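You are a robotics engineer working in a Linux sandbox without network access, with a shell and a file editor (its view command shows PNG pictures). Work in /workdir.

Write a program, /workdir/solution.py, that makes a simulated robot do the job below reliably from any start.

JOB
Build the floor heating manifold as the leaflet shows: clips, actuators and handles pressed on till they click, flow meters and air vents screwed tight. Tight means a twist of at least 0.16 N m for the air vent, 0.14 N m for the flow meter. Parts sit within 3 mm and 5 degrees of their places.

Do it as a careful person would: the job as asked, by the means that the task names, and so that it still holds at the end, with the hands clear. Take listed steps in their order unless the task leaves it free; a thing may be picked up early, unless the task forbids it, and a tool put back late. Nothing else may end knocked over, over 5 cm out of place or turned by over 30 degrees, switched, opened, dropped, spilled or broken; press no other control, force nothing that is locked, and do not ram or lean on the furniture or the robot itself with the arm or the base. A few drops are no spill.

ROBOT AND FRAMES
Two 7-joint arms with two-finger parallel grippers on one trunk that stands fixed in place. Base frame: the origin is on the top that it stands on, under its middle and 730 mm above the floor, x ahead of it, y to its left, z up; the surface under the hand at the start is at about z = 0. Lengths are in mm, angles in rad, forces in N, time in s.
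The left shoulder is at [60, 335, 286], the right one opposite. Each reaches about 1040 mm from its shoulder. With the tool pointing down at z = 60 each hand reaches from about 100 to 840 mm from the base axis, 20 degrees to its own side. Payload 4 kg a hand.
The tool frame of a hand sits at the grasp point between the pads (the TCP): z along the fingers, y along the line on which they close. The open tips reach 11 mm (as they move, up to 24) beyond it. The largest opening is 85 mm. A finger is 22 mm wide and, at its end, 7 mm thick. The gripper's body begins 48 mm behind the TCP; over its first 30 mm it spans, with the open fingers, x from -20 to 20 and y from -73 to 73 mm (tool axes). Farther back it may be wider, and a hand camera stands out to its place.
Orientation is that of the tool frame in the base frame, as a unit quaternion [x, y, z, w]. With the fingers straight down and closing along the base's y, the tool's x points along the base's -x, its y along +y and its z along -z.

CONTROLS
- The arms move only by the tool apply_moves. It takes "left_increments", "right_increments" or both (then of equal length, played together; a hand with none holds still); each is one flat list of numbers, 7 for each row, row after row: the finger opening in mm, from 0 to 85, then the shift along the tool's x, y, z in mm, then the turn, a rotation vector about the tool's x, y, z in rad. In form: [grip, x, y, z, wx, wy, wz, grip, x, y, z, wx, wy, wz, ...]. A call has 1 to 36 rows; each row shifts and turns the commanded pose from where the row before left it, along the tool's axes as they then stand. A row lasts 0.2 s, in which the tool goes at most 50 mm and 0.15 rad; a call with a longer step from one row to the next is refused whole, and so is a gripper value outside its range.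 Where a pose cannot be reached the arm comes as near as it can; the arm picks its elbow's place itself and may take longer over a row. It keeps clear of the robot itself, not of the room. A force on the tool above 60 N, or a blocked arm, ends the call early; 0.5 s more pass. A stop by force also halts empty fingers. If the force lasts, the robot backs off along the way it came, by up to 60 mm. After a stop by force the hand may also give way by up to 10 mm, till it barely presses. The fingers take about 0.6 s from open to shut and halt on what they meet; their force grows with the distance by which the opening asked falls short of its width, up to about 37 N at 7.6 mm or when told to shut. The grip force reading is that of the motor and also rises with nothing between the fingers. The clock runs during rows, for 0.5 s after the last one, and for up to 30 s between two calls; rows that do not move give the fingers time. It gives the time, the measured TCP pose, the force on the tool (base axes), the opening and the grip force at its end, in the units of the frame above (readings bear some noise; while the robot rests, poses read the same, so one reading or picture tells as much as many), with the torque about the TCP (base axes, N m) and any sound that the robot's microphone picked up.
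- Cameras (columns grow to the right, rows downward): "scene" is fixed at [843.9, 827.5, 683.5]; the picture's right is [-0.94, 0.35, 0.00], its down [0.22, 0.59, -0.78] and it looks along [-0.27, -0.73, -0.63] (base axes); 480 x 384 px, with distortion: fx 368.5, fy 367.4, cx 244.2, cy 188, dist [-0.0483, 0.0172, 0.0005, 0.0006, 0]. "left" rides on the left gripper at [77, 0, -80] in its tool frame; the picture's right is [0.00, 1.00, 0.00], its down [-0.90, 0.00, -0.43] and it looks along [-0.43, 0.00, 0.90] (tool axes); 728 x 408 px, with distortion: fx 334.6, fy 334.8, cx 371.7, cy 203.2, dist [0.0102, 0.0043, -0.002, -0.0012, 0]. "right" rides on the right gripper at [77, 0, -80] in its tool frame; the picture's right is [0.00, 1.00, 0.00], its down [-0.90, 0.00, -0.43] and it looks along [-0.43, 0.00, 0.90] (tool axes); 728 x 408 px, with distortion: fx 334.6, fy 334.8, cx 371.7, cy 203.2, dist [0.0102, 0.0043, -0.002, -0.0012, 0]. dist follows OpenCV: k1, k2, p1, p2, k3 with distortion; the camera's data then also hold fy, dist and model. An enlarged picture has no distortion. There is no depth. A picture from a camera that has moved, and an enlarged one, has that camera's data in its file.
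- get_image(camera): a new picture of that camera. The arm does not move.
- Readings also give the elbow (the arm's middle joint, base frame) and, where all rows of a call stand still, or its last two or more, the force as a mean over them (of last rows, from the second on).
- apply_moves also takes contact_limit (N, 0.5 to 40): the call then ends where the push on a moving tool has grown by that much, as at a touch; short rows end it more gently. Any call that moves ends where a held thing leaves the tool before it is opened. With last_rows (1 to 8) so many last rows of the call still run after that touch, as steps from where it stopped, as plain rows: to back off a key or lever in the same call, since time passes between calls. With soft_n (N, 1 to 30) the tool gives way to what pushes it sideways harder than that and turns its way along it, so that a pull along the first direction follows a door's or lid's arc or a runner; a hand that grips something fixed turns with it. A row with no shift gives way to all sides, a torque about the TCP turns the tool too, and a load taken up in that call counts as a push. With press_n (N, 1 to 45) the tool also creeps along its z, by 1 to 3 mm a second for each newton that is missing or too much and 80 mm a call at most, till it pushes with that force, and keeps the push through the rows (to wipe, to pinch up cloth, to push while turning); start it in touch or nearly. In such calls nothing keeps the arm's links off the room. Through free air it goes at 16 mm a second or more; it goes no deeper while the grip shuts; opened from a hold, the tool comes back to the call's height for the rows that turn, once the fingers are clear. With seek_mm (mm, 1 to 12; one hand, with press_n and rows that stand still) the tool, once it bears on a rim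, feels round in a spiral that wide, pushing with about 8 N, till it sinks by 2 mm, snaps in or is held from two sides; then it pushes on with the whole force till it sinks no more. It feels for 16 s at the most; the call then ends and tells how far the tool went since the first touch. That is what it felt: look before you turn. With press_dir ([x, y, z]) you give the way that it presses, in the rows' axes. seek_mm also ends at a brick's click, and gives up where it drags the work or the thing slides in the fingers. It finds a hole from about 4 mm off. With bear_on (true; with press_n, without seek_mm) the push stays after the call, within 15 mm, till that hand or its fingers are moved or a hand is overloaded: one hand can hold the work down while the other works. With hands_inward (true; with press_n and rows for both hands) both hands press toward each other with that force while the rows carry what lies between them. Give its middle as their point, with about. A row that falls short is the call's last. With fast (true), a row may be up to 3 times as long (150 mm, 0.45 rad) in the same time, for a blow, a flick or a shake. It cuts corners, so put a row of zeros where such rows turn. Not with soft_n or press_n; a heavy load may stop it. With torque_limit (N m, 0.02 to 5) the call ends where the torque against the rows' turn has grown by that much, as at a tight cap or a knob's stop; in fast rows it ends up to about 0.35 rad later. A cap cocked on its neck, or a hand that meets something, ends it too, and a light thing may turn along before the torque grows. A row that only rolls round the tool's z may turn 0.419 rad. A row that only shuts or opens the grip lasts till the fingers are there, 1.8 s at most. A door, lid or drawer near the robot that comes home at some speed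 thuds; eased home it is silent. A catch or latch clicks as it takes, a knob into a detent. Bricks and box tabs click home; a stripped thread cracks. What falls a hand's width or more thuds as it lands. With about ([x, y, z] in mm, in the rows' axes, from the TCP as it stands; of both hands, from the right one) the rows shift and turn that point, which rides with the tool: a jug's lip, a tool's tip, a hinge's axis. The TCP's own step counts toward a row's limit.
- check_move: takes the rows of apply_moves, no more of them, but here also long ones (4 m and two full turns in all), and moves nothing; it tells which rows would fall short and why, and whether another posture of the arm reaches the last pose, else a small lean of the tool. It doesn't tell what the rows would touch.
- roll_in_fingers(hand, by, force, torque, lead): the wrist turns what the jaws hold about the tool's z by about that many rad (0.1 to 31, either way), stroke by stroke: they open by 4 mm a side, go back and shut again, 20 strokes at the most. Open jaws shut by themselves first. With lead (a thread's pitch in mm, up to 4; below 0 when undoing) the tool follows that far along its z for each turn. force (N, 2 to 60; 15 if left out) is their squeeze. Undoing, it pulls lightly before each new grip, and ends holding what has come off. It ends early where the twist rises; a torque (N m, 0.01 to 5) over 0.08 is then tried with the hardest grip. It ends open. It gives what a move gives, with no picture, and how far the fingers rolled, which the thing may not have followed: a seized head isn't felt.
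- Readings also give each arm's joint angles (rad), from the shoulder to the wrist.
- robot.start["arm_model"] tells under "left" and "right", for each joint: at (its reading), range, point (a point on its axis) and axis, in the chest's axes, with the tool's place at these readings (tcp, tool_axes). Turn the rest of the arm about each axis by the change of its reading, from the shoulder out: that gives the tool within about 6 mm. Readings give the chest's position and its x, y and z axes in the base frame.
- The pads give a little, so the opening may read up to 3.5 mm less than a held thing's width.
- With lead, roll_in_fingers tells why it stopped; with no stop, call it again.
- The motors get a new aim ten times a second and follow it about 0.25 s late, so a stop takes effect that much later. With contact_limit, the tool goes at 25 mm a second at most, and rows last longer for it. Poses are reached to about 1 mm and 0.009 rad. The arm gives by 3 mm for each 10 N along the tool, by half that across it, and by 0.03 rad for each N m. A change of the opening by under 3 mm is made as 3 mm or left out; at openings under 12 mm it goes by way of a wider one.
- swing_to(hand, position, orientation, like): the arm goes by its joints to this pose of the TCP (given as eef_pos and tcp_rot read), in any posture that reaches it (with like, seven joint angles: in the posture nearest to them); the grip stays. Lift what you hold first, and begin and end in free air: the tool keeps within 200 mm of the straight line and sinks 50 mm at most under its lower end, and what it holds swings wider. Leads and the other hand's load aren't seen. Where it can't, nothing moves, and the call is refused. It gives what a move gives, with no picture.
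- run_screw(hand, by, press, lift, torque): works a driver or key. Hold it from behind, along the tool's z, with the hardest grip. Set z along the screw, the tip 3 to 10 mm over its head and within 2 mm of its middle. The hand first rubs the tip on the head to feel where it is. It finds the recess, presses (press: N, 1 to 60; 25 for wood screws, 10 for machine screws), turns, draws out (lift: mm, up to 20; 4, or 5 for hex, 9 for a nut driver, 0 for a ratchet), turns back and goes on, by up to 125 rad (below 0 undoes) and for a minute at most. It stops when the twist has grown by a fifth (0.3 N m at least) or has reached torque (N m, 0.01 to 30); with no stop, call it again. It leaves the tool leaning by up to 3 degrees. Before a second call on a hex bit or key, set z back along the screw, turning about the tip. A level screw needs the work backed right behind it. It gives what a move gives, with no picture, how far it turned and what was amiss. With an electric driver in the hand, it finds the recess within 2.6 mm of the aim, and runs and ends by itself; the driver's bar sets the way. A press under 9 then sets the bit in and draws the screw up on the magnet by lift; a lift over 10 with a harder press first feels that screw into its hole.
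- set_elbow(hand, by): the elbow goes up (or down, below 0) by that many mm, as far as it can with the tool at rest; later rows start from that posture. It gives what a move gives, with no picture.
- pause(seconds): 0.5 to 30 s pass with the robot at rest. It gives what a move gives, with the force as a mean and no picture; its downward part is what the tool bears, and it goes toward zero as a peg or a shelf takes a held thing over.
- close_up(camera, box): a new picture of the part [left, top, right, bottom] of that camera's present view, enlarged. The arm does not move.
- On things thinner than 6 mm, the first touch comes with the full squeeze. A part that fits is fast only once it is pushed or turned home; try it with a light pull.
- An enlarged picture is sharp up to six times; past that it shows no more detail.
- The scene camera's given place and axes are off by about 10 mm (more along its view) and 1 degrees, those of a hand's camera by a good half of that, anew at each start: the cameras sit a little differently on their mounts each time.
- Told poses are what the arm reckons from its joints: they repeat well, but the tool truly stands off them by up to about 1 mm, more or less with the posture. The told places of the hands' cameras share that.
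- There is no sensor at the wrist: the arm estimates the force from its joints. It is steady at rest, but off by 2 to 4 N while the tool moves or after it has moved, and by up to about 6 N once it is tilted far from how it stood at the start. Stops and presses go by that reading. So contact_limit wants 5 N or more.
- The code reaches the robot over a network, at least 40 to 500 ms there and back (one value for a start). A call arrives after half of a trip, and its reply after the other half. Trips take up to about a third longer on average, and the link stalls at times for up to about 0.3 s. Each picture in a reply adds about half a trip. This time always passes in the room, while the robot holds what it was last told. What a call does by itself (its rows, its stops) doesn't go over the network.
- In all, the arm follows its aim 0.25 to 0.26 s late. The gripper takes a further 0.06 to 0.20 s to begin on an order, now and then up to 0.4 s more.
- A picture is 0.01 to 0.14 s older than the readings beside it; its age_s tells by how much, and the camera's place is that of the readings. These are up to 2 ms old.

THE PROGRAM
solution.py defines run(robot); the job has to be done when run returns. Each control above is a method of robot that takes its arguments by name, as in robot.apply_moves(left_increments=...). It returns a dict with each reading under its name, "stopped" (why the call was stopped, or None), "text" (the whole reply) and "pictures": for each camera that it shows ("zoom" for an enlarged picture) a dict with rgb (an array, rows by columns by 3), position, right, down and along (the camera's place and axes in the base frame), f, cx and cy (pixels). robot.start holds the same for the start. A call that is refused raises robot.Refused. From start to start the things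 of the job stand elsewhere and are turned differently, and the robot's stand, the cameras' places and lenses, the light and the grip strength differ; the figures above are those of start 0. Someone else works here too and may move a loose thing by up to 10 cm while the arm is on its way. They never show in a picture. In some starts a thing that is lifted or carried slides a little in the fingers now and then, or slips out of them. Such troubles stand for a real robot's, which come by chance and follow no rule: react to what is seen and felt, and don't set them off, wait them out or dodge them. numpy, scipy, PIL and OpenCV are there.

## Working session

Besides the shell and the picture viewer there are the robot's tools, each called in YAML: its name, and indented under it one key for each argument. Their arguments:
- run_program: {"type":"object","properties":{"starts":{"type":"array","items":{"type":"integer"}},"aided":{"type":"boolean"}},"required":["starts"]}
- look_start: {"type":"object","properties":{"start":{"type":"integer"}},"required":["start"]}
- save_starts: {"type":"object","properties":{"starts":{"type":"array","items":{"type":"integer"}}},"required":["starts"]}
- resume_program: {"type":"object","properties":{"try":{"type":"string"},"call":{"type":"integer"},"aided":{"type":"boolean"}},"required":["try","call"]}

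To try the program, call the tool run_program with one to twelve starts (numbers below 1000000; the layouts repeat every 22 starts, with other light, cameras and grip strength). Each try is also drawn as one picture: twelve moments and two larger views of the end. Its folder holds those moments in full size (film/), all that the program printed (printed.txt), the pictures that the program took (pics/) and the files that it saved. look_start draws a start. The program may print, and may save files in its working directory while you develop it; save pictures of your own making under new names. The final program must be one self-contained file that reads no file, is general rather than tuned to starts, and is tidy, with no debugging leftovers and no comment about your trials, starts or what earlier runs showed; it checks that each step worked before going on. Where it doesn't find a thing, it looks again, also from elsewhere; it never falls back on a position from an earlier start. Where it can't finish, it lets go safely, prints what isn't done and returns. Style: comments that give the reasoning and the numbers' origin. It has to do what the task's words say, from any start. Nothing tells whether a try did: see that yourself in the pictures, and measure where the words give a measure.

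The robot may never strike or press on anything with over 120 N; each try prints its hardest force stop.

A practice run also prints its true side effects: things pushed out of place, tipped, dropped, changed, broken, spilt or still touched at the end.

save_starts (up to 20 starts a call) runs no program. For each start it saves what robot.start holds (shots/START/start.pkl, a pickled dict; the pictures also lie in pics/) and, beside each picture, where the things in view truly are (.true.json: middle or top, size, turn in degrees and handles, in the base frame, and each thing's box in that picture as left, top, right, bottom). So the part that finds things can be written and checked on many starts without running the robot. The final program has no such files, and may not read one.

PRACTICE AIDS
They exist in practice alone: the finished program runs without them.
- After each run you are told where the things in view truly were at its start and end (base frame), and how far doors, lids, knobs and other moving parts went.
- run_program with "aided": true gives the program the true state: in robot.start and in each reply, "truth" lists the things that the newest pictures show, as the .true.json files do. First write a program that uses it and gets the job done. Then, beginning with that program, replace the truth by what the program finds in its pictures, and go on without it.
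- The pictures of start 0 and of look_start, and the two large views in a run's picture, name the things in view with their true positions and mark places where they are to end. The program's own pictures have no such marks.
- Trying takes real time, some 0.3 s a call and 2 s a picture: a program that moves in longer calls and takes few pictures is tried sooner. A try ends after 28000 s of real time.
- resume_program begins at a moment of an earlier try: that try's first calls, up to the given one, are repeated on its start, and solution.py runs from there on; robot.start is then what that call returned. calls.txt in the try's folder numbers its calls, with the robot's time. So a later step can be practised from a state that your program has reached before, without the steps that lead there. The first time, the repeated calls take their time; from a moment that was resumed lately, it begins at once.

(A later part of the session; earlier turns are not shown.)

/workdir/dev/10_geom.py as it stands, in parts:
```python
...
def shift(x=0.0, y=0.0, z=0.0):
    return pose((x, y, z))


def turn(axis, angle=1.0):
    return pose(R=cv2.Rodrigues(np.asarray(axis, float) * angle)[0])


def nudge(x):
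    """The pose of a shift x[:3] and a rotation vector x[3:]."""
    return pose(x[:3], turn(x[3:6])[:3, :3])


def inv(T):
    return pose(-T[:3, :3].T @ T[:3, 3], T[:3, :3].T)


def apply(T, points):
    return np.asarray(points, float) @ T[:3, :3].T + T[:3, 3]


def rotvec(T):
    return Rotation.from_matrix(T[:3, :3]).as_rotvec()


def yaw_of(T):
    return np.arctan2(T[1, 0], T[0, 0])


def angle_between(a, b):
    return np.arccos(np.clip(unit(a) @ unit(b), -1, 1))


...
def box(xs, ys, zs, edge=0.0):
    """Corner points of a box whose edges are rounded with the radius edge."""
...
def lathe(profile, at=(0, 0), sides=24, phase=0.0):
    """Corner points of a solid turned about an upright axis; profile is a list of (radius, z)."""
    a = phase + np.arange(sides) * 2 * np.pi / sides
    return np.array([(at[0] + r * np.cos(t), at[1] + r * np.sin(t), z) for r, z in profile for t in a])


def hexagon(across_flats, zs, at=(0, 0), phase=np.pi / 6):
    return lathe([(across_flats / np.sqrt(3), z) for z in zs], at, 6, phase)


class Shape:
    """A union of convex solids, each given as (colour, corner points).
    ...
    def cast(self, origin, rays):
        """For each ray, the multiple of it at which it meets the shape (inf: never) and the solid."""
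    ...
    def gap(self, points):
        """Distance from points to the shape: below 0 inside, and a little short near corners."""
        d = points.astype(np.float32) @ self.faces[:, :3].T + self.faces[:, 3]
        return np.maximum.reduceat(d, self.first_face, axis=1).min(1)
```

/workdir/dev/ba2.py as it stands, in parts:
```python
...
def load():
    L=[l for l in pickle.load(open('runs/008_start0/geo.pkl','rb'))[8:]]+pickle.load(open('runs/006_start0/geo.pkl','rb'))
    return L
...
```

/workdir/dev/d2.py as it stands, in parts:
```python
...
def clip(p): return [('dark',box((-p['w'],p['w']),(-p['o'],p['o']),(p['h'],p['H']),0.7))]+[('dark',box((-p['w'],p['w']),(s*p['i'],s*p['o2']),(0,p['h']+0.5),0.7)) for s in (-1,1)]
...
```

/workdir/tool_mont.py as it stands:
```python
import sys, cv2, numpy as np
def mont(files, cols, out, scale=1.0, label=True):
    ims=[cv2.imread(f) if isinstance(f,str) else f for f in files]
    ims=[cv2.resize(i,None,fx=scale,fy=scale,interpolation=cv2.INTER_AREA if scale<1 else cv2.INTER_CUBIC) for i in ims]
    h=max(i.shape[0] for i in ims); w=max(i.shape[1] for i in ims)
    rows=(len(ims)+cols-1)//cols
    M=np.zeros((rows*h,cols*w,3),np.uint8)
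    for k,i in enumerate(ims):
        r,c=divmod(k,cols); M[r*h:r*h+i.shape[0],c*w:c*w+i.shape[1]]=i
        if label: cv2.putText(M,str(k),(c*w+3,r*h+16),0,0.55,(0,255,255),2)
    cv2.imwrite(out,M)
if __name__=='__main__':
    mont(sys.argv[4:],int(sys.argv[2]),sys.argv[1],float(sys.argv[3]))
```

View /workdir/v/m1.png

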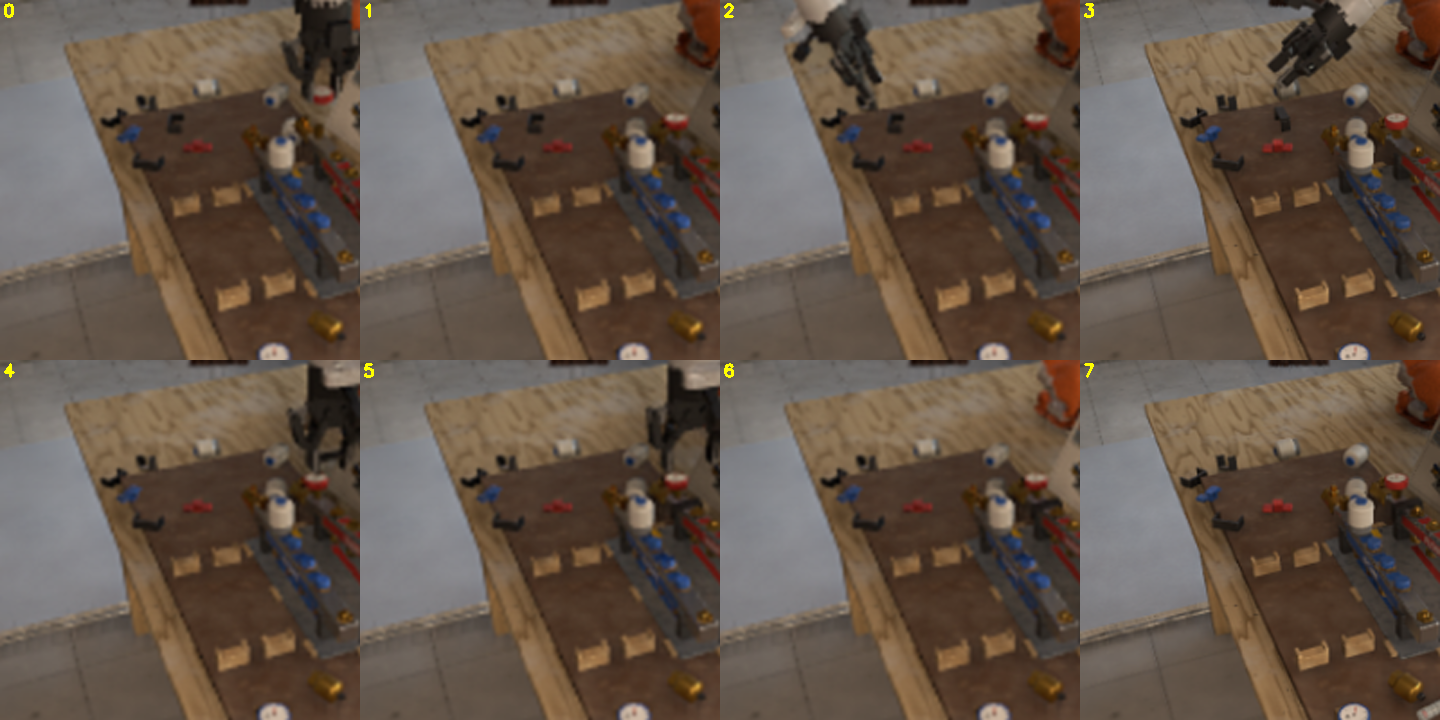

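```bash
cd /workdir; cat > dev/20_parts.py <<'EOF'
# ---------------------------------------------------------------------------------------------
# The kit.  Sizes were measured in enlarged pictures, to about 0.2 mm.  Each part's frame has its
# origin in the middle of its underside and z up, as it sits in the finished manifold.  The kit's
# frame lies on the table under the plate's middle: x toward the air vents, y toward the flow bar.
# ---------------------------------------------------------------------------------------------

MAT_TOP, PLATE_TOP = 15.0, 19.0
MAT = (-445, 395), (-228, 96)
BAR_Y = {'red': 48.0, 'blue': -48.0}  # the plate's stripes and saddles
BAR_ON_RESTS, BAR_IN_SADDLES = 66.0, 77.0  # height of a bar's top face
SADDLE_X, PORTS_X, VENT_X, POCKET_X, SPINDLE_X = 110.0, (75, 25, -25, -75), 145.0, -143.0, -193.1


class Kind:
    """A sort of part: its shape, the turns that leave it looking the same, and how to hold it.

    A pinch is (point midway between the pads, line on which they close, width).
    """

    def __init__(self, name, colour, solids, fold=1, pinches=()):
        self.name, self.colour, self.shape, self.fold = name, colour, Shape(solids), fold
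        self.pinches = [(np.array(point, float), line, width) for point, line, width in pinches]


ROUND = 0  # the fold of a part that looks the same at any turn about its z


def round_pinches(*heights_and_widths):
    lines = [turn(Z, a)[:3, 0] for a in np.radians(np.arange(0, 180, 15))]
    return [((0, 0, z), line, width) for z, width in heights_and_widths for line in lines]


def make_plate():
    solids = [('grey', box((-150, 150), (-82, 82), (-4, 0))), ('brass', box((-147.3, -123.3), (-12, 12), (0, 0.1)))]
    for colour, y in BAR_Y.items():
        solids.append((colour, box((-80, 80), (y - 6, y + 6), (0, 0.1))))
        for x in (-SADDLE_X, SADDLE_X):
            solids.append(('dark', box((x - 9, x + 9), (y - 19.6, y + 19.6), (0, 28), 0.6)))
            solids += [('dark', box((x - 9, x + 9), (y + s * 15.7, y + s * 19.6), (27, 46), 0.6)) for s in (-1, 1)]
    return Kind('plate', 'grey', solids)


def make_bar(name, colour):
    """A bar's origin is in the middle of its top face; the outlets hang under the ports."""
    def along_x(points):
        return points[:, [2, 0, 1]]

    solids = [('grey', box((-160, 160), (-15, 15), (-30, 0), 3))]
    solids += [(colour, box((x - 8, x + 8), (-10, 10), (0, 0.1))) for x in (-50, 0, 50)]
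    for x in PORTS_X:
        solids += [('brass', hexagon(22.7, (0, 4), (x, 0))), (None, lathe([(13, -48), (13, -30)], (x, 0), 8))]
        solids.append((None, lathe([(5.9, 4), (5.9, 12)], (x, 0), 12)) if colour == 'red' else
                      ('blue', lathe([(10.55, 4), (10.55, 10.8), (9, 13.8)], (x, 0))))
    solids += [('brass', hexagon(20, (0, 4), (VENT_X, 0))), (None, lathe([(4.85, 4), (4.85, 14.5)], (VENT_X, 0), 12)),
               ('brass', hexagon(14.7, (0, 20), (POCKET_X, 0))),
               ('brass', box((SPINDLE_X - 3.9, SPINDLE_X + 3.9), (-3.9, 3.9), (6, 15))),
               ('brass', lathe([(7.5, -5), (7.5, 6)], (SPINDLE_X, 0), 16)),
               (None, along_x(lathe([(14.5, -217), (14.5, -160)], (0, -15), 12)))]
    return Kind(name, colour, solids)


def make_handle(colour):
    wings = [(colour, box((s * 8, s * 26), (-3.9, 3.9), (4, 24), 3)) for s in (-1, 1)]
    return Kind(colour + ' handle', colour, [(colour, box((-8.5, 8.5), (-8.5, 8.5), (0, 16), 1))] + wings, 2,
                [((0, 0, 14), X, 52), ((0, 0, 8), Y, 17), ((-18, 0, 14), Y, 7.8), ((18, 0, 14), Y, 7.8)])


def make_thermometer(colour):
    return Kind(colour + ' thermometer', colour,
                [(colour, lathe([(19, 20), (19, 30.8), (17.8, 32)], sides=32)),
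                 ('white', lathe([(16, 31), (16, 32.1)], sides=32)), (None, lathe([(3, 0), (3, 20)], sides=8))],
                ROUND, round_pinches((26, 38)))


PLATE = make_plate()
BARS = {'red': make_bar('flow bar', 'red'), 'blue': make_bar('return bar', 'blue')}
HANDLES = {colour: make_handle(colour) for colour in BAR_Y}
THERMOMETERS = {colour: make_thermometer(colour) for colour in BAR_Y}
CLIP = Kind('clip', 'dark',
            [('dark', box((-9, 9), (-24, 24), (22.3, 28), 0.7))]
            + [('dark', box((-9, 9), (s * 20.5, s * 24), (0, 22.8), 0.7)) for s in (-1, 1)], 2,
            [((0, 0, 16), Y, 48), ((0, 0, 25.2), X, 18), ((0, -21, 23), X, 18), ((0, 21, 23), X, 18),
             ((0, 0, 25.2), Z, 5.7), ((0, -22.2, 10), Y, 3.5), ((0, 22.2, 10), Y, 3.5)])
METER = Kind('flow meter', 'red',
             [('red', lathe([(12.5, 0), (12.5, 19)])), ('glass', lathe([(8, 19), (8, 55), (7, 56)]))],
             ROUND, round_pinches((10, 25), (38, 16)))
VENT = Kind('air vent', 'brass',
            [('brass', lathe([(12.4, 11), (15, 13.4), (15, 36.8), (14, 38.3), (5, 42.7)])),
             (None, lathe([(12.4, 0), (12.4, 11)], sides=12)), ('dark', lathe([(4.8, 42), (4.8, 49), (3.8, 50)], sides=12))],
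            ROUND, round_pinches((27, 30)))
ACTUATOR = Kind('actuator', 'white',
                [('white', lathe([(18, 11.2), (19, 12.7), (19, 42.5), (15, 46.5), (9, 47)], sides=32)),
                 ('grey', lathe([(17, 0), (17, 11.2)], sides=32)), ('blue', lathe([(8.8, 46.5), (8.8, 50)]))],
                ROUND, round_pinches((30, 38)))
LOOSE = {CLIP: 4, METER: 4, VENT: 2, ACTUATOR: 4, **dict.fromkeys([*HANDLES.values(), *THERMOMETERS.values()], 1)}


class Thing:
    """A part at a pose in the base frame."""

    def __init__(self, kind, T):
        self.kind, self.T = kind, T

    @property
    def middle(self):
        return apply(self.T, self.kind.shape.middle)

    @property
    def tilt(self):
        return angle_between(self.T[:3, 2], Z)


# The gripper, as boxes (lowest corner, highest corner) in the tool's frame.  The fingers swing on
# links of 57.15 mm, so that their tips come forward as they close.

def tip_of(opening):
    return np.sqrt(57.15 ** 2 - (37.6 - (85 - opening) / 2) ** 2) - 32


def finger_boxes(opening):
    h, tip = opening / 2, tip_of(opening)
    steps = [(11, h, h + 7, 0), (8, h, h + 13, 7), (11, h, h + 20, 22), (14, h, h + 32, 34)]
    one = [((-x, y0, tip - 45), (x, y1, tip - back)) for x, y0, y1, back in steps]
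    one.append(((-20, h, -48), (20, max(h + 32, 64), tip - 39)))
    one = np.array(one, float)
    return np.vstack([one, np.sort(one * [1, -1, 1], axis=1)])


HAND_BOXES = np.array([((-20, -73, -80), (20, 73, -48)),  # knuckles
                       ((-40, -45, -130), (40, 45, -76)),  # motor
                       ((-59, -25, -122), (-37, 25, -78)),  # cable box
                       ((38, -22, -130), (101, 22, -76)),  # camera and its bracket
                       ((-46, -46, -160), (86, 46, -128)),  # flange
                       ((-47, -47, -350), (47, 47, -160))], float)  # wrist


def box_corners(boxes):
    ends = np.array(list(itertools.product((0, 1), repeat=3)))
    return boxes[:, ends, np.arange(3)]
EOF
cat >> dev/10_geom.py <<'EOF'

    @functools.cached_property
    def skin(self):
        """Points at most 3 mm apart all over the surface, with their normals and solids."""
        found = []
        for k, (_, corners) in enumerate(self.solids):
            hull = ConvexHull(corners)
            for triangle, face in zip(corners[hull.simplices], hull.equations):
                lengths = np.linalg.norm(triangle - np.roll(triangle, 1, axis=0), axis=1)
                a, b, c = np.roll(triangle, -(lengths.argmin() + 1), axis=0)
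                s, t = np.meshgrid(np.linspace(0, 1, int(lengths.max() / 2) + 2), np.linspace(0, 1, int(lengths.min() / 2) + 2))
                points = a + s.reshape(-1, 1) * (b - a + t.reshape(-1, 1) * (c - b))
                found.append(np.hstack([points, np.tile([*face[:3], k], (len(points), 1))]))
        found = np.vstack(found)
        found = found[np.unique((found[:, :3] / 2.2).round(), axis=0, return_index=True)[1]]
        found = found[self.gap(found[:, :3] + 0.05 * found[:, 3:6]) > -0.01]
        return found[:, :3], found[:, 3:6], found[:, 6].astype(int)
EOF
cat > dev/30_vision.py <<'EOF'
# ---------------------------------------------------------------------------------------------
# Seeing.  A part is found in two stages: poses are tried at random till its surface falls on
# pixels of its colours in every view, then its outline is fitted to the edges in those views.
# ---------------------------------------------------------------------------------------------

class Camera:
    """A hand's camera: where it sits on the tool, and how it renders the mat's brown."""

    TOLD = pose((77, 0, -80), np.array([[0, 1, 0], [-0.9033, 0, -0.429], [-0.429, 0, 0.9033]]).T)

    def __init__(self):
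        self.mount = self.TOLD.copy()
        self.mat = np.array([0.22, -0.2, 4.2])


def ramp(x, zero, one):
    return np.clip((x - zero) / (one - zero), 0, 1)


def sample(image, pixels):
    flat = pixels.reshape(-1, 1, 2).astype(np.float32)
    parts = [cv2.remap(image, flat[i:i + 32000], None, cv2.INTER_LINEAR, borderMode=cv2.BORDER_REPLICATE)
             for i in range(0, len(flat), 32000)]
    return np.concatenate(parts).reshape(pixels.shape[:-1] + image.shape[2:])


class View:
    """One picture of a hand's camera, rid of its distortion."""

    def __init__(self, picture, camera, tcp, opening):
        # The camera's axes are told more finely than the tool's, so they give the tool's turn too.
        axes = np.array([picture['right'], picture['down'], picture['along']]).T
        self.tool = pose(tcp, Rotation.from_matrix(axes @ Camera.TOLD[:3, :3].T).as_matrix())
        self.camera, self.f, self.centre = camera, picture['f'], np.array([picture['cx'], picture['cy']])
        self.rgb = picture['rgb']
        if 'dist' in picture:
            lens = [np.array([[self.f, 0, picture['cx']], [0, fy, picture['cy']], [0, 0, 1]]) for fy in (picture['fy'], self.f)]
            self.rgb = cv2.undistort(self.rgb, lens[0], np.array(picture['dist']), None, lens[1])
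        self.smooth = cv2.GaussianBlur(self.rgb.astype(np.float32), (0, 0), 0.8)
        self.log = np.log(self.smooth + 15)
        self.open = np.zeros(self.rgb.shape[:2], np.uint8)  # 1 where the fingers don't hide the room
        self.open[4:-4, 4:-4] = 1
        for corners in box_corners(finger_boxes(opening)):
            hull = cv2.convexHull(self.pixels(apply(inv(camera.mount), corners)).astype(np.int32))
            cv2.fillConvexPoly(self.open, hull, 0)
        self.maps = {}

    @property
    def pose(self):
        return self.tool @ self.camera.mount

    def pixels(self, in_camera):
        return self.centre + self.f * in_camera[..., :2] / np.maximum(in_camera[..., 2:], 1)

    def project(self, points):
        return self.pixels(apply(inv(self.pose), points))

    def sees(self, points):
        return sample(self.open, self.project(points)) > 0

    def tints(self):
        """Redness, blueness and brightness as logarithms, in which shade changes only the last."""
        r, g, b = cv2.split(np.log(self.smooth + 4))
        return np.dstack([r - g, b - g, (r + g + b) / 3])

    def colour(self, name):
        """How much each pixel looks like that colour, from 0 to 1, judged against the mat."""
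        if not self.maps:
            a, b, y = cv2.split(self.tints() - self.camera.mat.astype(np.float32))
            plain = ramp(b - a, 0.12, 0.27) * ramp(b - a, 0.95, 0.7) * ramp(a, 0.15, 0.0)
            self.maps = {'red': ramp(a, 0.2, 0.45), 'blue': ramp(b - a, 0.7, 1.0),
                         'brass': ramp(b, -0.3, -0.55) * ramp(a, 0.45, 0.25), 'grey': plain,
                         'dark': plain * ramp(y, 0.45, 0.1), 'white': plain * ramp(y, 0.0, 0.35),
                         'glass': plain * ramp(y, -0.2, 0.15)}
        return self.maps[name]

    def distance_to(self, name):
        """Pixels to the nearest patch of that colour."""
        if ('to', name) not in self.maps:
            patches = cv2.medianBlur((self.colour(name) > 0.5).astype(np.uint8), 3) & self.open
            self.maps['to', name] = cv2.distanceTransform(1 - patches, cv2.DIST_L2, 3).clip(0, 500)
        return self.maps['to', name]


@functools.lru_cache(None)
def marks(kind, count=70):
    """Points spread evenly over a part's coloured surface: (colour, points, normals) for each colour."""
    points, normals, solids = kind.shape.skin
    colours = np.array([str(c) for c in kind.shape.colours])[solids]
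    groups = []
    for colour in sorted(set(colours) - {'None'}):
        own = np.flatnonzero((colours == colour) & ((normals[:, 2] > -0.9) | (kind.fold == 2)))
        chosen, apart = [], np.full(len(own), np.inf)
        for _ in range(max(8, count * len(own) // len(points))):
            chosen.append(own[apart.argmax()])
            apart = np.minimum(apart, np.linalg.norm(points[own] - points[chosen[-1]], axis=1))
        groups.append((colour, points[chosen].astype(np.float32), normals[chosen].astype(np.float32)))
    return groups


def stray(groups, poses, views, reach):
    """For each pose, how far the marks fall from their colours: 0 on them, 1 at reach or more."""
    total, count = np.zeros(len(poses)), np.zeros(len(poses))
    for view in views:
        C = (inv(view.pose) @ poses).astype(np.float32)
        R = C[:, :3, :3].transpose(0, 2, 1)
        for colour, points, normals in groups:
            q = points @ R + C[:, None, :3, 3]
            pixels = view.pixels(q)
            facing = np.einsum('ijk,ijk->ij', normals @ R, q) < 0.15 * q[..., 2]
            off = np.minimum(sample(view.distance_to(colour), pixels) * q[..., 2] / view.f / reach, 1)
            total += (np.where(sample(view.open, pixels) > 0, off, 0.25) * facing).sum(1)
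            count += facing.sum(1)
    return total / np.maximum(count, 1)


def outline(shape, C, view, spacing):
    """Points on the visible edges between colours of a shape whose pose in the camera's frame is C.

    Gives them in the shape's frame, with their pixels, outward normals, and solids within and beyond.
    """
    in_camera = apply(C, shape.corners)
    if in_camera[:, 2].min() < 20:
        return None
    corners, found = view.pixels(in_camera), []
    for k, colour in enumerate(shape.colours):
        if colour is None:
            continue
        first = shape.first_corner[k]
        a = first + cv2.convexHull(corners[first:shape.first_corner[k + 1]].astype(np.float32), returnPoints=False)[:, 0]
        b = np.roll(a, -1)
        sides = corners[b] - corners[a]
        lengths = np.linalg.norm(sides, axis=1)
        along = np.arange(spacing / 2, lengths.sum(), spacing)
        i = np.searchsorted(np.cumsum(lengths), along)
        left = ((np.cumsum(lengths)[i] - along) / lengths[i])[:, None]
        found.append((shape.corners[a[i]] * left + shape.corners[b[i]] * (1 - left),
                      sides[i, ::-1] * [1, -1] / lengths[i, None], np.full(len(i), k)))
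    points, normals, within = map(np.concatenate, zip(*found))
    if not len(points):
        return None
    pixels, back = view.pixels(apply(C, points)), inv(C)
    inner, beyond = (shape.cast(back[:3, 3], np.column_stack([(pixels + d * normals - view.centre) / view.f,
                                                               np.ones(len(pixels))]) @ back[:3, :3].T)[1] for d in (-0.7, 1.5))
    colours = np.array([str(c) for c in shape.colours] + ['room'])
    keep = (inner == within) & (colours[beyond] != colours[within]) & (sample(view.open, pixels) > 0)
    return [a[keep] for a in (points, pixels, normals, colours[within], colours[beyond])] if keep.sum() > 5 else None


def edge_offsets(view, pixels, normals, within, spread):
    """How far along its normal each point is from the likeliest edge, and how good that edge is.

    A good edge is strong and near, and has the part's colour on its inner side.
    """
    steps = np.arange(-int(2.5 * spread) - 3, int(2.5 * spread) + 4)
    line = pixels[:, None] + steps[:, None] * normals[:, None]
    profile = sum(sample(view.log, line + t * normals[:, None, ::-1] * [1, -1]) for t in (-1.2, 0, 1.2)) / 3
    slope = np.linalg.norm(profile[:, 2:] - profile[:, :-2], axis=2)
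    before, here, after = slope[:, :-2], slope[:, 1:-1], slope[:, 2:]
    offsets = steps[2:-2] + np.clip(0.5 * (before - after) / np.minimum(before - 2 * here + after, -1e-6), -1, 1)
    own = np.zeros(line.shape[:2])
    for colour in set(within):
        own[within == colour] = sample(view.colour(colour), line[within == colour])
    worth = ((here >= before) & (here > after)) * here ** 2 / (here ** 2 + 0.1 ** 2) * (0.3 + 0.7 * own[:, :-4])
    worth *= np.exp(-0.5 * (offsets / spread) ** 2)
    best = np.arange(len(pixels)), (worth * (1 - 0.5 * own[:, 4:])).argmax(1)
    return offsets[best], worth[best]


ANY_POSE = np.array([20, 20, 20, 0.5, 0.5, 0.5])
LEVEL = np.array([20, 20, 0.3, 0.003, 0.003, 0.5])


def fit(thing, views, spreads=(2.5, 1.8, 1.2, 0.8, 0.6, 0.5), doubt=ANY_POSE, others=(), calibrate=False):
    """Moves a thing till its outline lies on the pictures' edges; gives the share of it that does.

    Edges are looked for within each of the spreads (mm) in turn.  doubt says how far the given pose
    may be off along and about the base's axes; others may hide the thing.  With calibrate, the
    camera's mount is fitted too.  Each view may also be off by the 0.3 mm of the arm's reckoning.
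    """
    shape, moved, slips = thing.kind.shape, np.zeros(12 + 2 * len(views)), np.zeros((len(views), 2))
    prior = 1 / np.concatenate([doubt, np.array([10, 10, 10, 0.02, 0.02, 0.02]) * (1 if calibrate else 1e-5),
                                np.full(slips.size, 0.3)]) ** 2
    share = 0.0
    for spread in spreads:
        rows, errors, weights, worths = [], [], [], []
        for k, view in enumerate(views):
            eye = view.pose @ shift(*slips[k])
            C = inv(eye) @ thing.T
            scale = view.f / max(apply(C, shape.middle)[2], 20)
            edges = outline(shape, C, view, max(3, scale * shape.radius / 18))
            if edges is None:
                continue
            points, pixels, normals, within, _ = edges
            P, q = apply(thing.T, points), apply(C, points)
            shown = np.ones(len(P), bool)
            for other in others:
                back = inv(other.T)
                shown &= other.kind.shape.cast(apply(back, eye[:3, 3]), (P - eye[:3, 3]) @ back[:3, :3].T)[0] > 0.99
            offsets, worth = edge_offsets(view, pixels, normals, within, max(0.9, spread * scale))
            across = np.column_stack([normals, -(normals * q[:, :2]).sum(1) / q[:, 2]])
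            in_base = across @ eye[:3, :3].T
            row = np.zeros((len(P), len(moved)))
            row[:, :12] = np.hstack([in_base, np.cross(P - thing.middle, in_base), -across, -np.cross(q, across)])
            row[:, 12 + 2 * k:14 + 2 * k] = -across[:, :2]
            rows.append(row[shown])
            errors.append((offsets * q[:, 2] / view.f)[shown])
            weights.append((worth / max(spread, 0.9 / scale) ** 2)[shown])
            worths.append(worth[shown])
        if sum(map(len, rows)) < 12:
            return 0.0
        A, b, w = np.vstack(rows), np.concatenate(errors), np.concatenate(weights)
        step = np.zeros(len(moved))
        for _ in range(3):
            robust = w / (1 + ((b - A @ step) / (0.3 + spread / 2)) ** 2)
            step = np.linalg.solve(A.T @ (A * robust[:, None]) + np.diag(prior), A.T @ (robust * b) - prior * moved)
        moved += step
        middle = shift(*thing.middle)
        thing.T = middle @ nudge(step) @ inv(middle) @ thing.T
        slips += step[12:].reshape(-1, 2)
        if calibrate:
            views[0].camera.mount = views[0].camera.mount @ nudge(step[6:12])
        share = np.concatenate(worths).mean()
    return share


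def level_poses(points, yaws):
    poses = np.tile(np.eye(4), (len(yaws), 1, 1))
    poses[:, :3, :3], poses[:, :3, 3] = Rotation.from_rotvec(np.outer(yaws, Z)).as_matrix(), points
    return poses


def on_level(view, pixels, z):
    """Where the sight lines through those pixels meet the height z."""
    rays = np.column_stack([(pixels - view.centre) / view.f, np.ones(len(pixels))]) @ view.pose[:3, :3].T
    return view.pose[:3, 3] + rays * (z - view.pose[2, 3]) / np.minimum(rays[:, 2:], -0.05)


def find_plate(view):
    """The plate, by its red and blue stripes, each brighter in its colour than both its flanks."""
    a, b, _ = cv2.split(view.tints())
    warmth = cv2.GaussianBlur(a - b, (0, 0), 1.0)
    lines = np.array([[(x, y + flank, 0) for x in np.linspace(-92, 92, 17)] for y in BAR_Y.values() for flank in (0, -15, 15)])

    def contrast(poses):
        pixels = view.project(lines.reshape(-1, 3) @ poses[:, :3, :3].transpose(0, 2, 1) + poses[:, None, :3, 3])
        w = sample(warmth, pixels).reshape(len(poses), 6, -1)
        shown = sample(view.open, pixels).reshape(len(poses), 6, -1)[:, ::3]
        both = np.stack([w[:, 0] - w[:, 1:3].max(1), w[:, 4:].min(1) - w[:, 3]], axis=1).clip(-0.2, 0.5) * shown
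        both[..., [0, -1]] *= -1  # the stripes end at 80 mm from the middle
        return both.mean(2).min(1)

    rows, columns = np.nonzero((warmth - cv2.blur(warmth, (31, 31)) < -0.3)[::3, ::3] & (view.open[::3, ::3] > 0))
    if not len(rows):
        return None
    rng = np.random.default_rng(0)
    blue = on_level(view, 3.0 * np.column_stack([columns, rows]), PLATE_TOP)
    poses = level_poses(blue[rng.integers(len(blue), size=20000)], rng.uniform(-np.pi, np.pi, 20000)) @ shift(y=-BAR_Y['blue'])
    for size in (6, 4, 2, 1):
        best = poses[np.argsort(-contrast(poses))[:30]]
        steps = level_poses(rng.normal(0, size, (40, 3)) * [2, 1, 0], rng.normal(0, size / 100, 40))
        poses = np.concatenate([best, (best[:, None] @ steps).reshape(-1, 4, 4)])
    scores = contrast(poses)
    return Thing(PLATE, poses[scores.argmax()]) if scores.max() > 0.2 else None


def learn_mat(views, plate):
    """Takes the mat's colour from either side of the plate; the median passes over the parts there."""
    points = apply(plate.T, [(s * x, y, MAT_TOP - PLATE_TOP) for s in (-1, 1) for x in range(180, 380, 12) for y in range(-200, 80, 12)])
    views[0].camera.mat = np.median(np.vstack([sample(v.tints(), v.project(points))[v.sees(points)] for v in views]), axis=0)
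    for view in views:
        view.maps = {}


def calibrate(views, plates):
    """Fits a camera's mount from views of the plate with the hand turned different ways.

    plates are what each view shows by itself.  They differ by the mount's sideways error, which
    turns with the hand; once that is out, the edges give the rest.
    """
    camera = views[0].camera
    A = np.vstack([np.hstack([np.eye(2), -view.tool[:2, :2]]) for view in views])
    x, y, forward, sideways = np.linalg.lstsq(A, np.concatenate([p.T[:2, 3] for p in plates]), rcond=None)[0]
    camera.mount = shift(forward, sideways) @ camera.mount
    plate = Thing(PLATE, pose((x, y, PLATE_TOP), plates[0].T[:3, :3]))
    learn_mat(views, plate)
    share = fit(plate, views, (5, 4, 3, 3, 2, 2, 1.5, 1, 0.8, 0.6, 0.5), LEVEL, calibrate=True)
    return plate, share
EOF
cat > dev/t0.py <<'EOF'
import sys,pickle,time; sys.path.insert(0,'.')
for f in ('00_head','10_geom','20_parts','30_vision'): exec(compile(open(f'dev/{f}.py').read(),f,'exec'))
from tool_mont import mont
np.set_printoptions(precision=2,suppress=True,linewidth=170)
def draw(view,things,sp=3,col=(0,255,0),k=1):
    im=cv2.resize(view.rgb[:,:,::-1],None,fx=k,fy=k,interpolation=cv2.INTER_CUBIC)
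    for t in things:
        o=outline(t.kind.shape,inv(view.pose)@t.T,view,sp)
        if o is not None:
            for p in o[1]: cv2.circle(im,tuple(np.round(((p+.5)*k-.5)*16).astype(int)),10,col,-1,cv2.LINE_AA,4)
    return im
def survey(s):
    S=pickle.load(open(f'runs/009_start{s}/survey.pkl','rb')); cams={k:Camera() for k in ('left','right')}
    S['cams']=cams; S['raw']=S['log']; S['log']=[(n,side,View(pic,cams[side],p,85)) for n,side,p,R,pic in S['log']]
    S['get']=lambda n,side=None:[v for a,b,v in S['log'] if a==n and side in (None,b)]
    return S
EOF
cat > dev/t1.py <<'EOF'
exec(open('dev/t0.py').read())
out={}
for s in range(10):
    S=survey(s)
    for side in ('left','right'):
        t=time.time(); vs=S['get']('plate',side); ps=[find_plate(v) for v in vs]; t1=time.time()
        ok=[i for i,p in enumerate(ps) if p]
        pl,sh=calibrate([vs[i] for i in ok],[ps[i] for i in ok]); c=S['cams'][side]; D=inv(Camera.TOLD)@c.mount
        print(s,side[0],len(vs),len(ok),'%.2f'%sh,pl.T[:3,3]-S['O'],'%.2f'%np.degrees(yaw_of(pl.T)-S['ky']),c.mount[:3,3]-[77,0,-80],np.degrees(rotvec(D)),c.mat,'%.1f %.1f'%(t1-t,time.time()-t1))
        out[s,side]=(c.mount,c.mat,pl.T)
pickle.dump(out,open('dev/cal.pkl','wb'))
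EOF
python3 dev/t1.py
```

```text
0 l 3 3 0.83 [-0.73  0.37 18.99] -0.23 [ 0.94 -8.66 -0.65] [ 0.25 -0.05  0.14] [ 0.28 -0.23  4.34] 0.9 0.2
0 r 3 3 0.82 [-0.57  0.38 19.  ] 0.45 [-1.19 -4.66 -1.07] [ 0.01  0.64 -0.14] [ 0.29 -0.3   4.27] 0.8 0.3
1 l 3 3 0.80 [ 0.29  0.11 19.  ] 0.47 [-3.9  -1.36  2.43] [ 0.07 -0.07 -0.46] [ 0.21 -0.18  4.42] 0.9 0.2
1 r 3 3 0.81 [ 0.55 -0.02 19.  ] -0.43 [ 1.26  3.54 -0.73] [-0.31  0.44  0.42] [ 0.26 -0.22  4.28] 0.8 0.2
2 l 3 3 0.83 [ 0.57  0.65 19.  ] -0.09 [-7.05  2.39 10.64] [ 0.26 -0.14  0.2 ] [ 0.21 -0.16  4.35] 1.0 0.2
2 r 3 3 0.80 [-0.03 -1.97 19.01] 0.64 [ 5.15 -4.3   3.22] [-0.33 -0.15  0.09] [ 0.17 -0.15  4.31] 0.7 0.2
3 l 3 3 0.75 [ 0.13 -0.25 19.  ] -0.14 [-1.85  4.33  4.07] [-0.63 -0.05 -0.28] [ 0.2  -0.09  4.55] 0.9 0.2
3 r 3 3 0.81 [-0.01  0.34 19.  ] -0.59 [-2.89  0.94  0.67] [-0.4  -0.37 -0.28] [ 0.21 -0.14  4.31] 0.8 0.2
4 l 3 3 0.79 [-0.29 -0.39 19.  ] 0.04 [ 3.73 -1.84 -2.45] [-0.55  0.07 -0.05] [ 0.2  -0.15  4.22] 0.8 0.2
4 r 3 3 0.77 [ 0.29 -0.5  19.01] 0.27 [-5.11 -0.37  8.15] [-0.89  0.05  0.21] [ 0.23 -0.19  4.03] 0.8 0.2
5 l 3 3 0.81 [-0.18  0.13 19.  ] -0.50 [ 2.76  5.17 -4.63] [ 0.22 -0.48  0.36] [ 0.2  -0.16  4.52] 0.8 0.2
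5 r 3 3 0.84 [-1.49 -0.   19.  ] 0.61 [ 5.95  4.25 -1.71] [-0.57 -0.01 -0.22] [ 0.23 -0.19  4.19] 0.8 0.2
6 l 3 3 0.82 [-1.   -0.12 18.99] -0.15 [-2.57  5.09 -0.26] [-0.23 -0.13  0.35] [ 0.23 -0.2   4.54] 0.8 0.2
6 r 3 3 0.80 [-1.31 -0.36 19.  ] 0.35 [-6.02  4.58 -4.59] [-0.28  0.14 -0.3 ] [ 0.21 -0.18  4.32] 0.8 0.2
7 l 3 3 0.77 [-0.23  0.33 19.01] -0.44 [ 0.05 -2.98  3.11] [-0.41 -0.47 -0.17] [ 0.2  -0.18  4.3 ] 0.8 0.2
7 r 3 3 0.86 [-0.84  0.47 19.  ] 0.19 [-1.52 -3.13  4.59] [-1.11  0.49 -0.28] [ 0.27 -0.22  4.3 ] 0.8 0.2
8 l 3 3 0.84 [-0.62  0.19 19.01] 0.03 [-4.14 -3.17  9.3 ] [-0.08 -0.42 -0.26] [ 0.19 -0.17  4.62] 1.1 0.2
8 r 3 3 0.85 [ 0.06 -0.39 19.01] 0.47 [-2.36  1.26  4.53] [0.25 0.15 0.32] [ 0.21 -0.15  4.43] 0.7 0.2
9 l 3 3 0.75 [-0.37 -0.18 19.  ] 0.32 [10.75 -0.61 -7.12] [-0.55 -0.11 -0.38] [ 0.24 -0.14  4.34] 0.9 0.2
9 r 3 3 0.81 [-0.16  0.21 18.98] -0.04 [ 1.81  1.49 -9.56] [-0.27  0.69  0.27] [ 0.15 -0.09  4.26] 0.7 0.2
```

```bash
cd /workdir; cat > dev/t1.py <<'EOF'
exec(open('dev/t0.py').read())
out={}
for s in range(10):
    S=survey(s)
    for side in ('left','right'):
        vs=S['get']('plate',side); ps=[find_plate(v) for v in vs]
        pl,sh=calibrate(vs,ps); c=S['cams'][side]
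        sh=fit(pl,vs+S['get']('area',side),(3,2,2,1.5,1,.8,.6,.5),LEVEL,calibrate=True);  D=inv(Camera.TOLD)@c.mount
        print(s,side[0],'%.2f'%sh,pl.T[:2,3]-S['O'][:2],'%.2f'%np.degrees(yaw_of(pl.T)-S['ky']),c.mount[:3,3]-[77,0,-80],np.degrees(rotvec(D)))
        out[s,side]=(c.mount,c.mat,pl.T)
pickle.dump(out,open('dev/cal.pkl','wb'))
EOF
python3 dev/t1.py
cat >> dev/t0.py <<'EOF'
def calibrated(s):
    S=survey(s); C=pickle.load(open('dev/cal.pkl','rb'))
    for k,c in S['cams'].items(): c.mount,c.mat,T=C[s,k]
    S['plate']=Thing(PLATE,T); S['K']=T@shift(z=-PLATE_TOP); return S
def classes(v):
    cols=dict(red=(0,0,255),blue=(255,0,0),brass=(0,200,255),dark=(0,160,0),white=(255,255,255))
    im=sum(v.colour(k)[...,None]*np.array(c) for k,c in cols.items()).clip(0,255)
    return (im*v.open[...,None]+60*(1-v.open[...,None])).astype('u1')
EOF
cat > dev/t2.py <<'EOF'
exec(open('dev/t0.py').read())
ims=[]
for s,side,k in ((0,'right',0),(3,'left',1),(6,'right',1),(8,'left',0)):
    S=calibrated(s); v=S['get']('area',side)[k]; ims+=[v.rgb[:,:,::-1],classes(v)]
mont(ims,2,'v/m1.png',0.95)
EOF
python3 dev/t2.py
```

```text
0 l 0.80 [-0.74  0.1 ] -0.01 [ 1.29 -9.27 -0.52] [ 0.19  0.07 -0.06]
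0 r 0.75 [-0.59  0.73] 0.06 [-0.6  -3.62 -0.91] [-0.08  0.43  0.2 ]
1 l 0.79 [0.35 0.32] 0.07 [-3.47 -1.25  2.49] [ 0.01 -0.15 -0.08]
1 r 0.79 [ 0.63 -0.2 ] 0.09 [ 1.52  4.16 -0.58] [-0.33  0.44 -0.11]
2 l 0.80 [0.51 0.56] 0.26 [-6.97  2.81 10.46] [ 0.25 -0.14 -0.17]
2 r 0.76 [-0.14 -1.39] -0.16 [ 6.19 -3.08  3.49] [-0.49 -0.45  0.84]
3 l 0.73 [ 0.15 -0.39] -0.07 [-1.45  3.06  4.32] [-0.7   0.14 -0.29]
3 r 0.74 [0.1  0.02] 0.09 [-2.06  0.94  0.97] [-0.54 -0.26 -0.95]
4 l 0.77 [-0.26 -0.47] 0.03 [ 4.24 -2.5  -2.26] [-0.63  0.15 -0.02]
4 r 0.75 [ 0.25 -0.2 ] -0.13 [-4.7  -0.46  8.26] [-0.96 -0.    0.61]
5 l 0.79 [-0.2  -0.34] -0.03 [ 3.67  3.57 -4.24] [ 0.08 -0.18 -0.05]
5 r 0.80 [-1.5   0.54] 0.19 [ 6.35  6.5  -1.33] [-0.64 -0.39  0.11]
6 l 0.80 [-1.16 -0.26] 0.01 [-2.67  3.78 -0.31] [-0.2   0.08  0.24]
6 r 0.75 [-1.1  -0.15] 0.08 [-5.12  5.6  -4.25] [-0.43 -0.05 -0.08]
7 l 0.75 [-0.28  0.01] 0.03 [ 0.1  -4.41  3.06] [-0.41 -0.18 -0.6 ]
7 r 0.81 [-0.81  0.66] 0.07 [-0.52 -2.56  4.91] [-1.28  0.39 -0.18]
8 l 0.81 [-0.57  0.03] -0.11 [-3.69 -4.45  9.61] [-0.14 -0.25 -0.07]
8 r 0.79 [0.05 0.07] 0.06 [-1.59  2.36  4.87] [ 0.12 -0.07  0.68]
9 l 0.73 [-0.32  0.04] -0.02 [10.59 -1.54 -7.24] [-0.51 -0.02 -0.03]
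9 r 0.75 [-0.12  0.12] 0.11 [ 2.24  1.49 -9.59] [-0.31  0.73  0.11]
```

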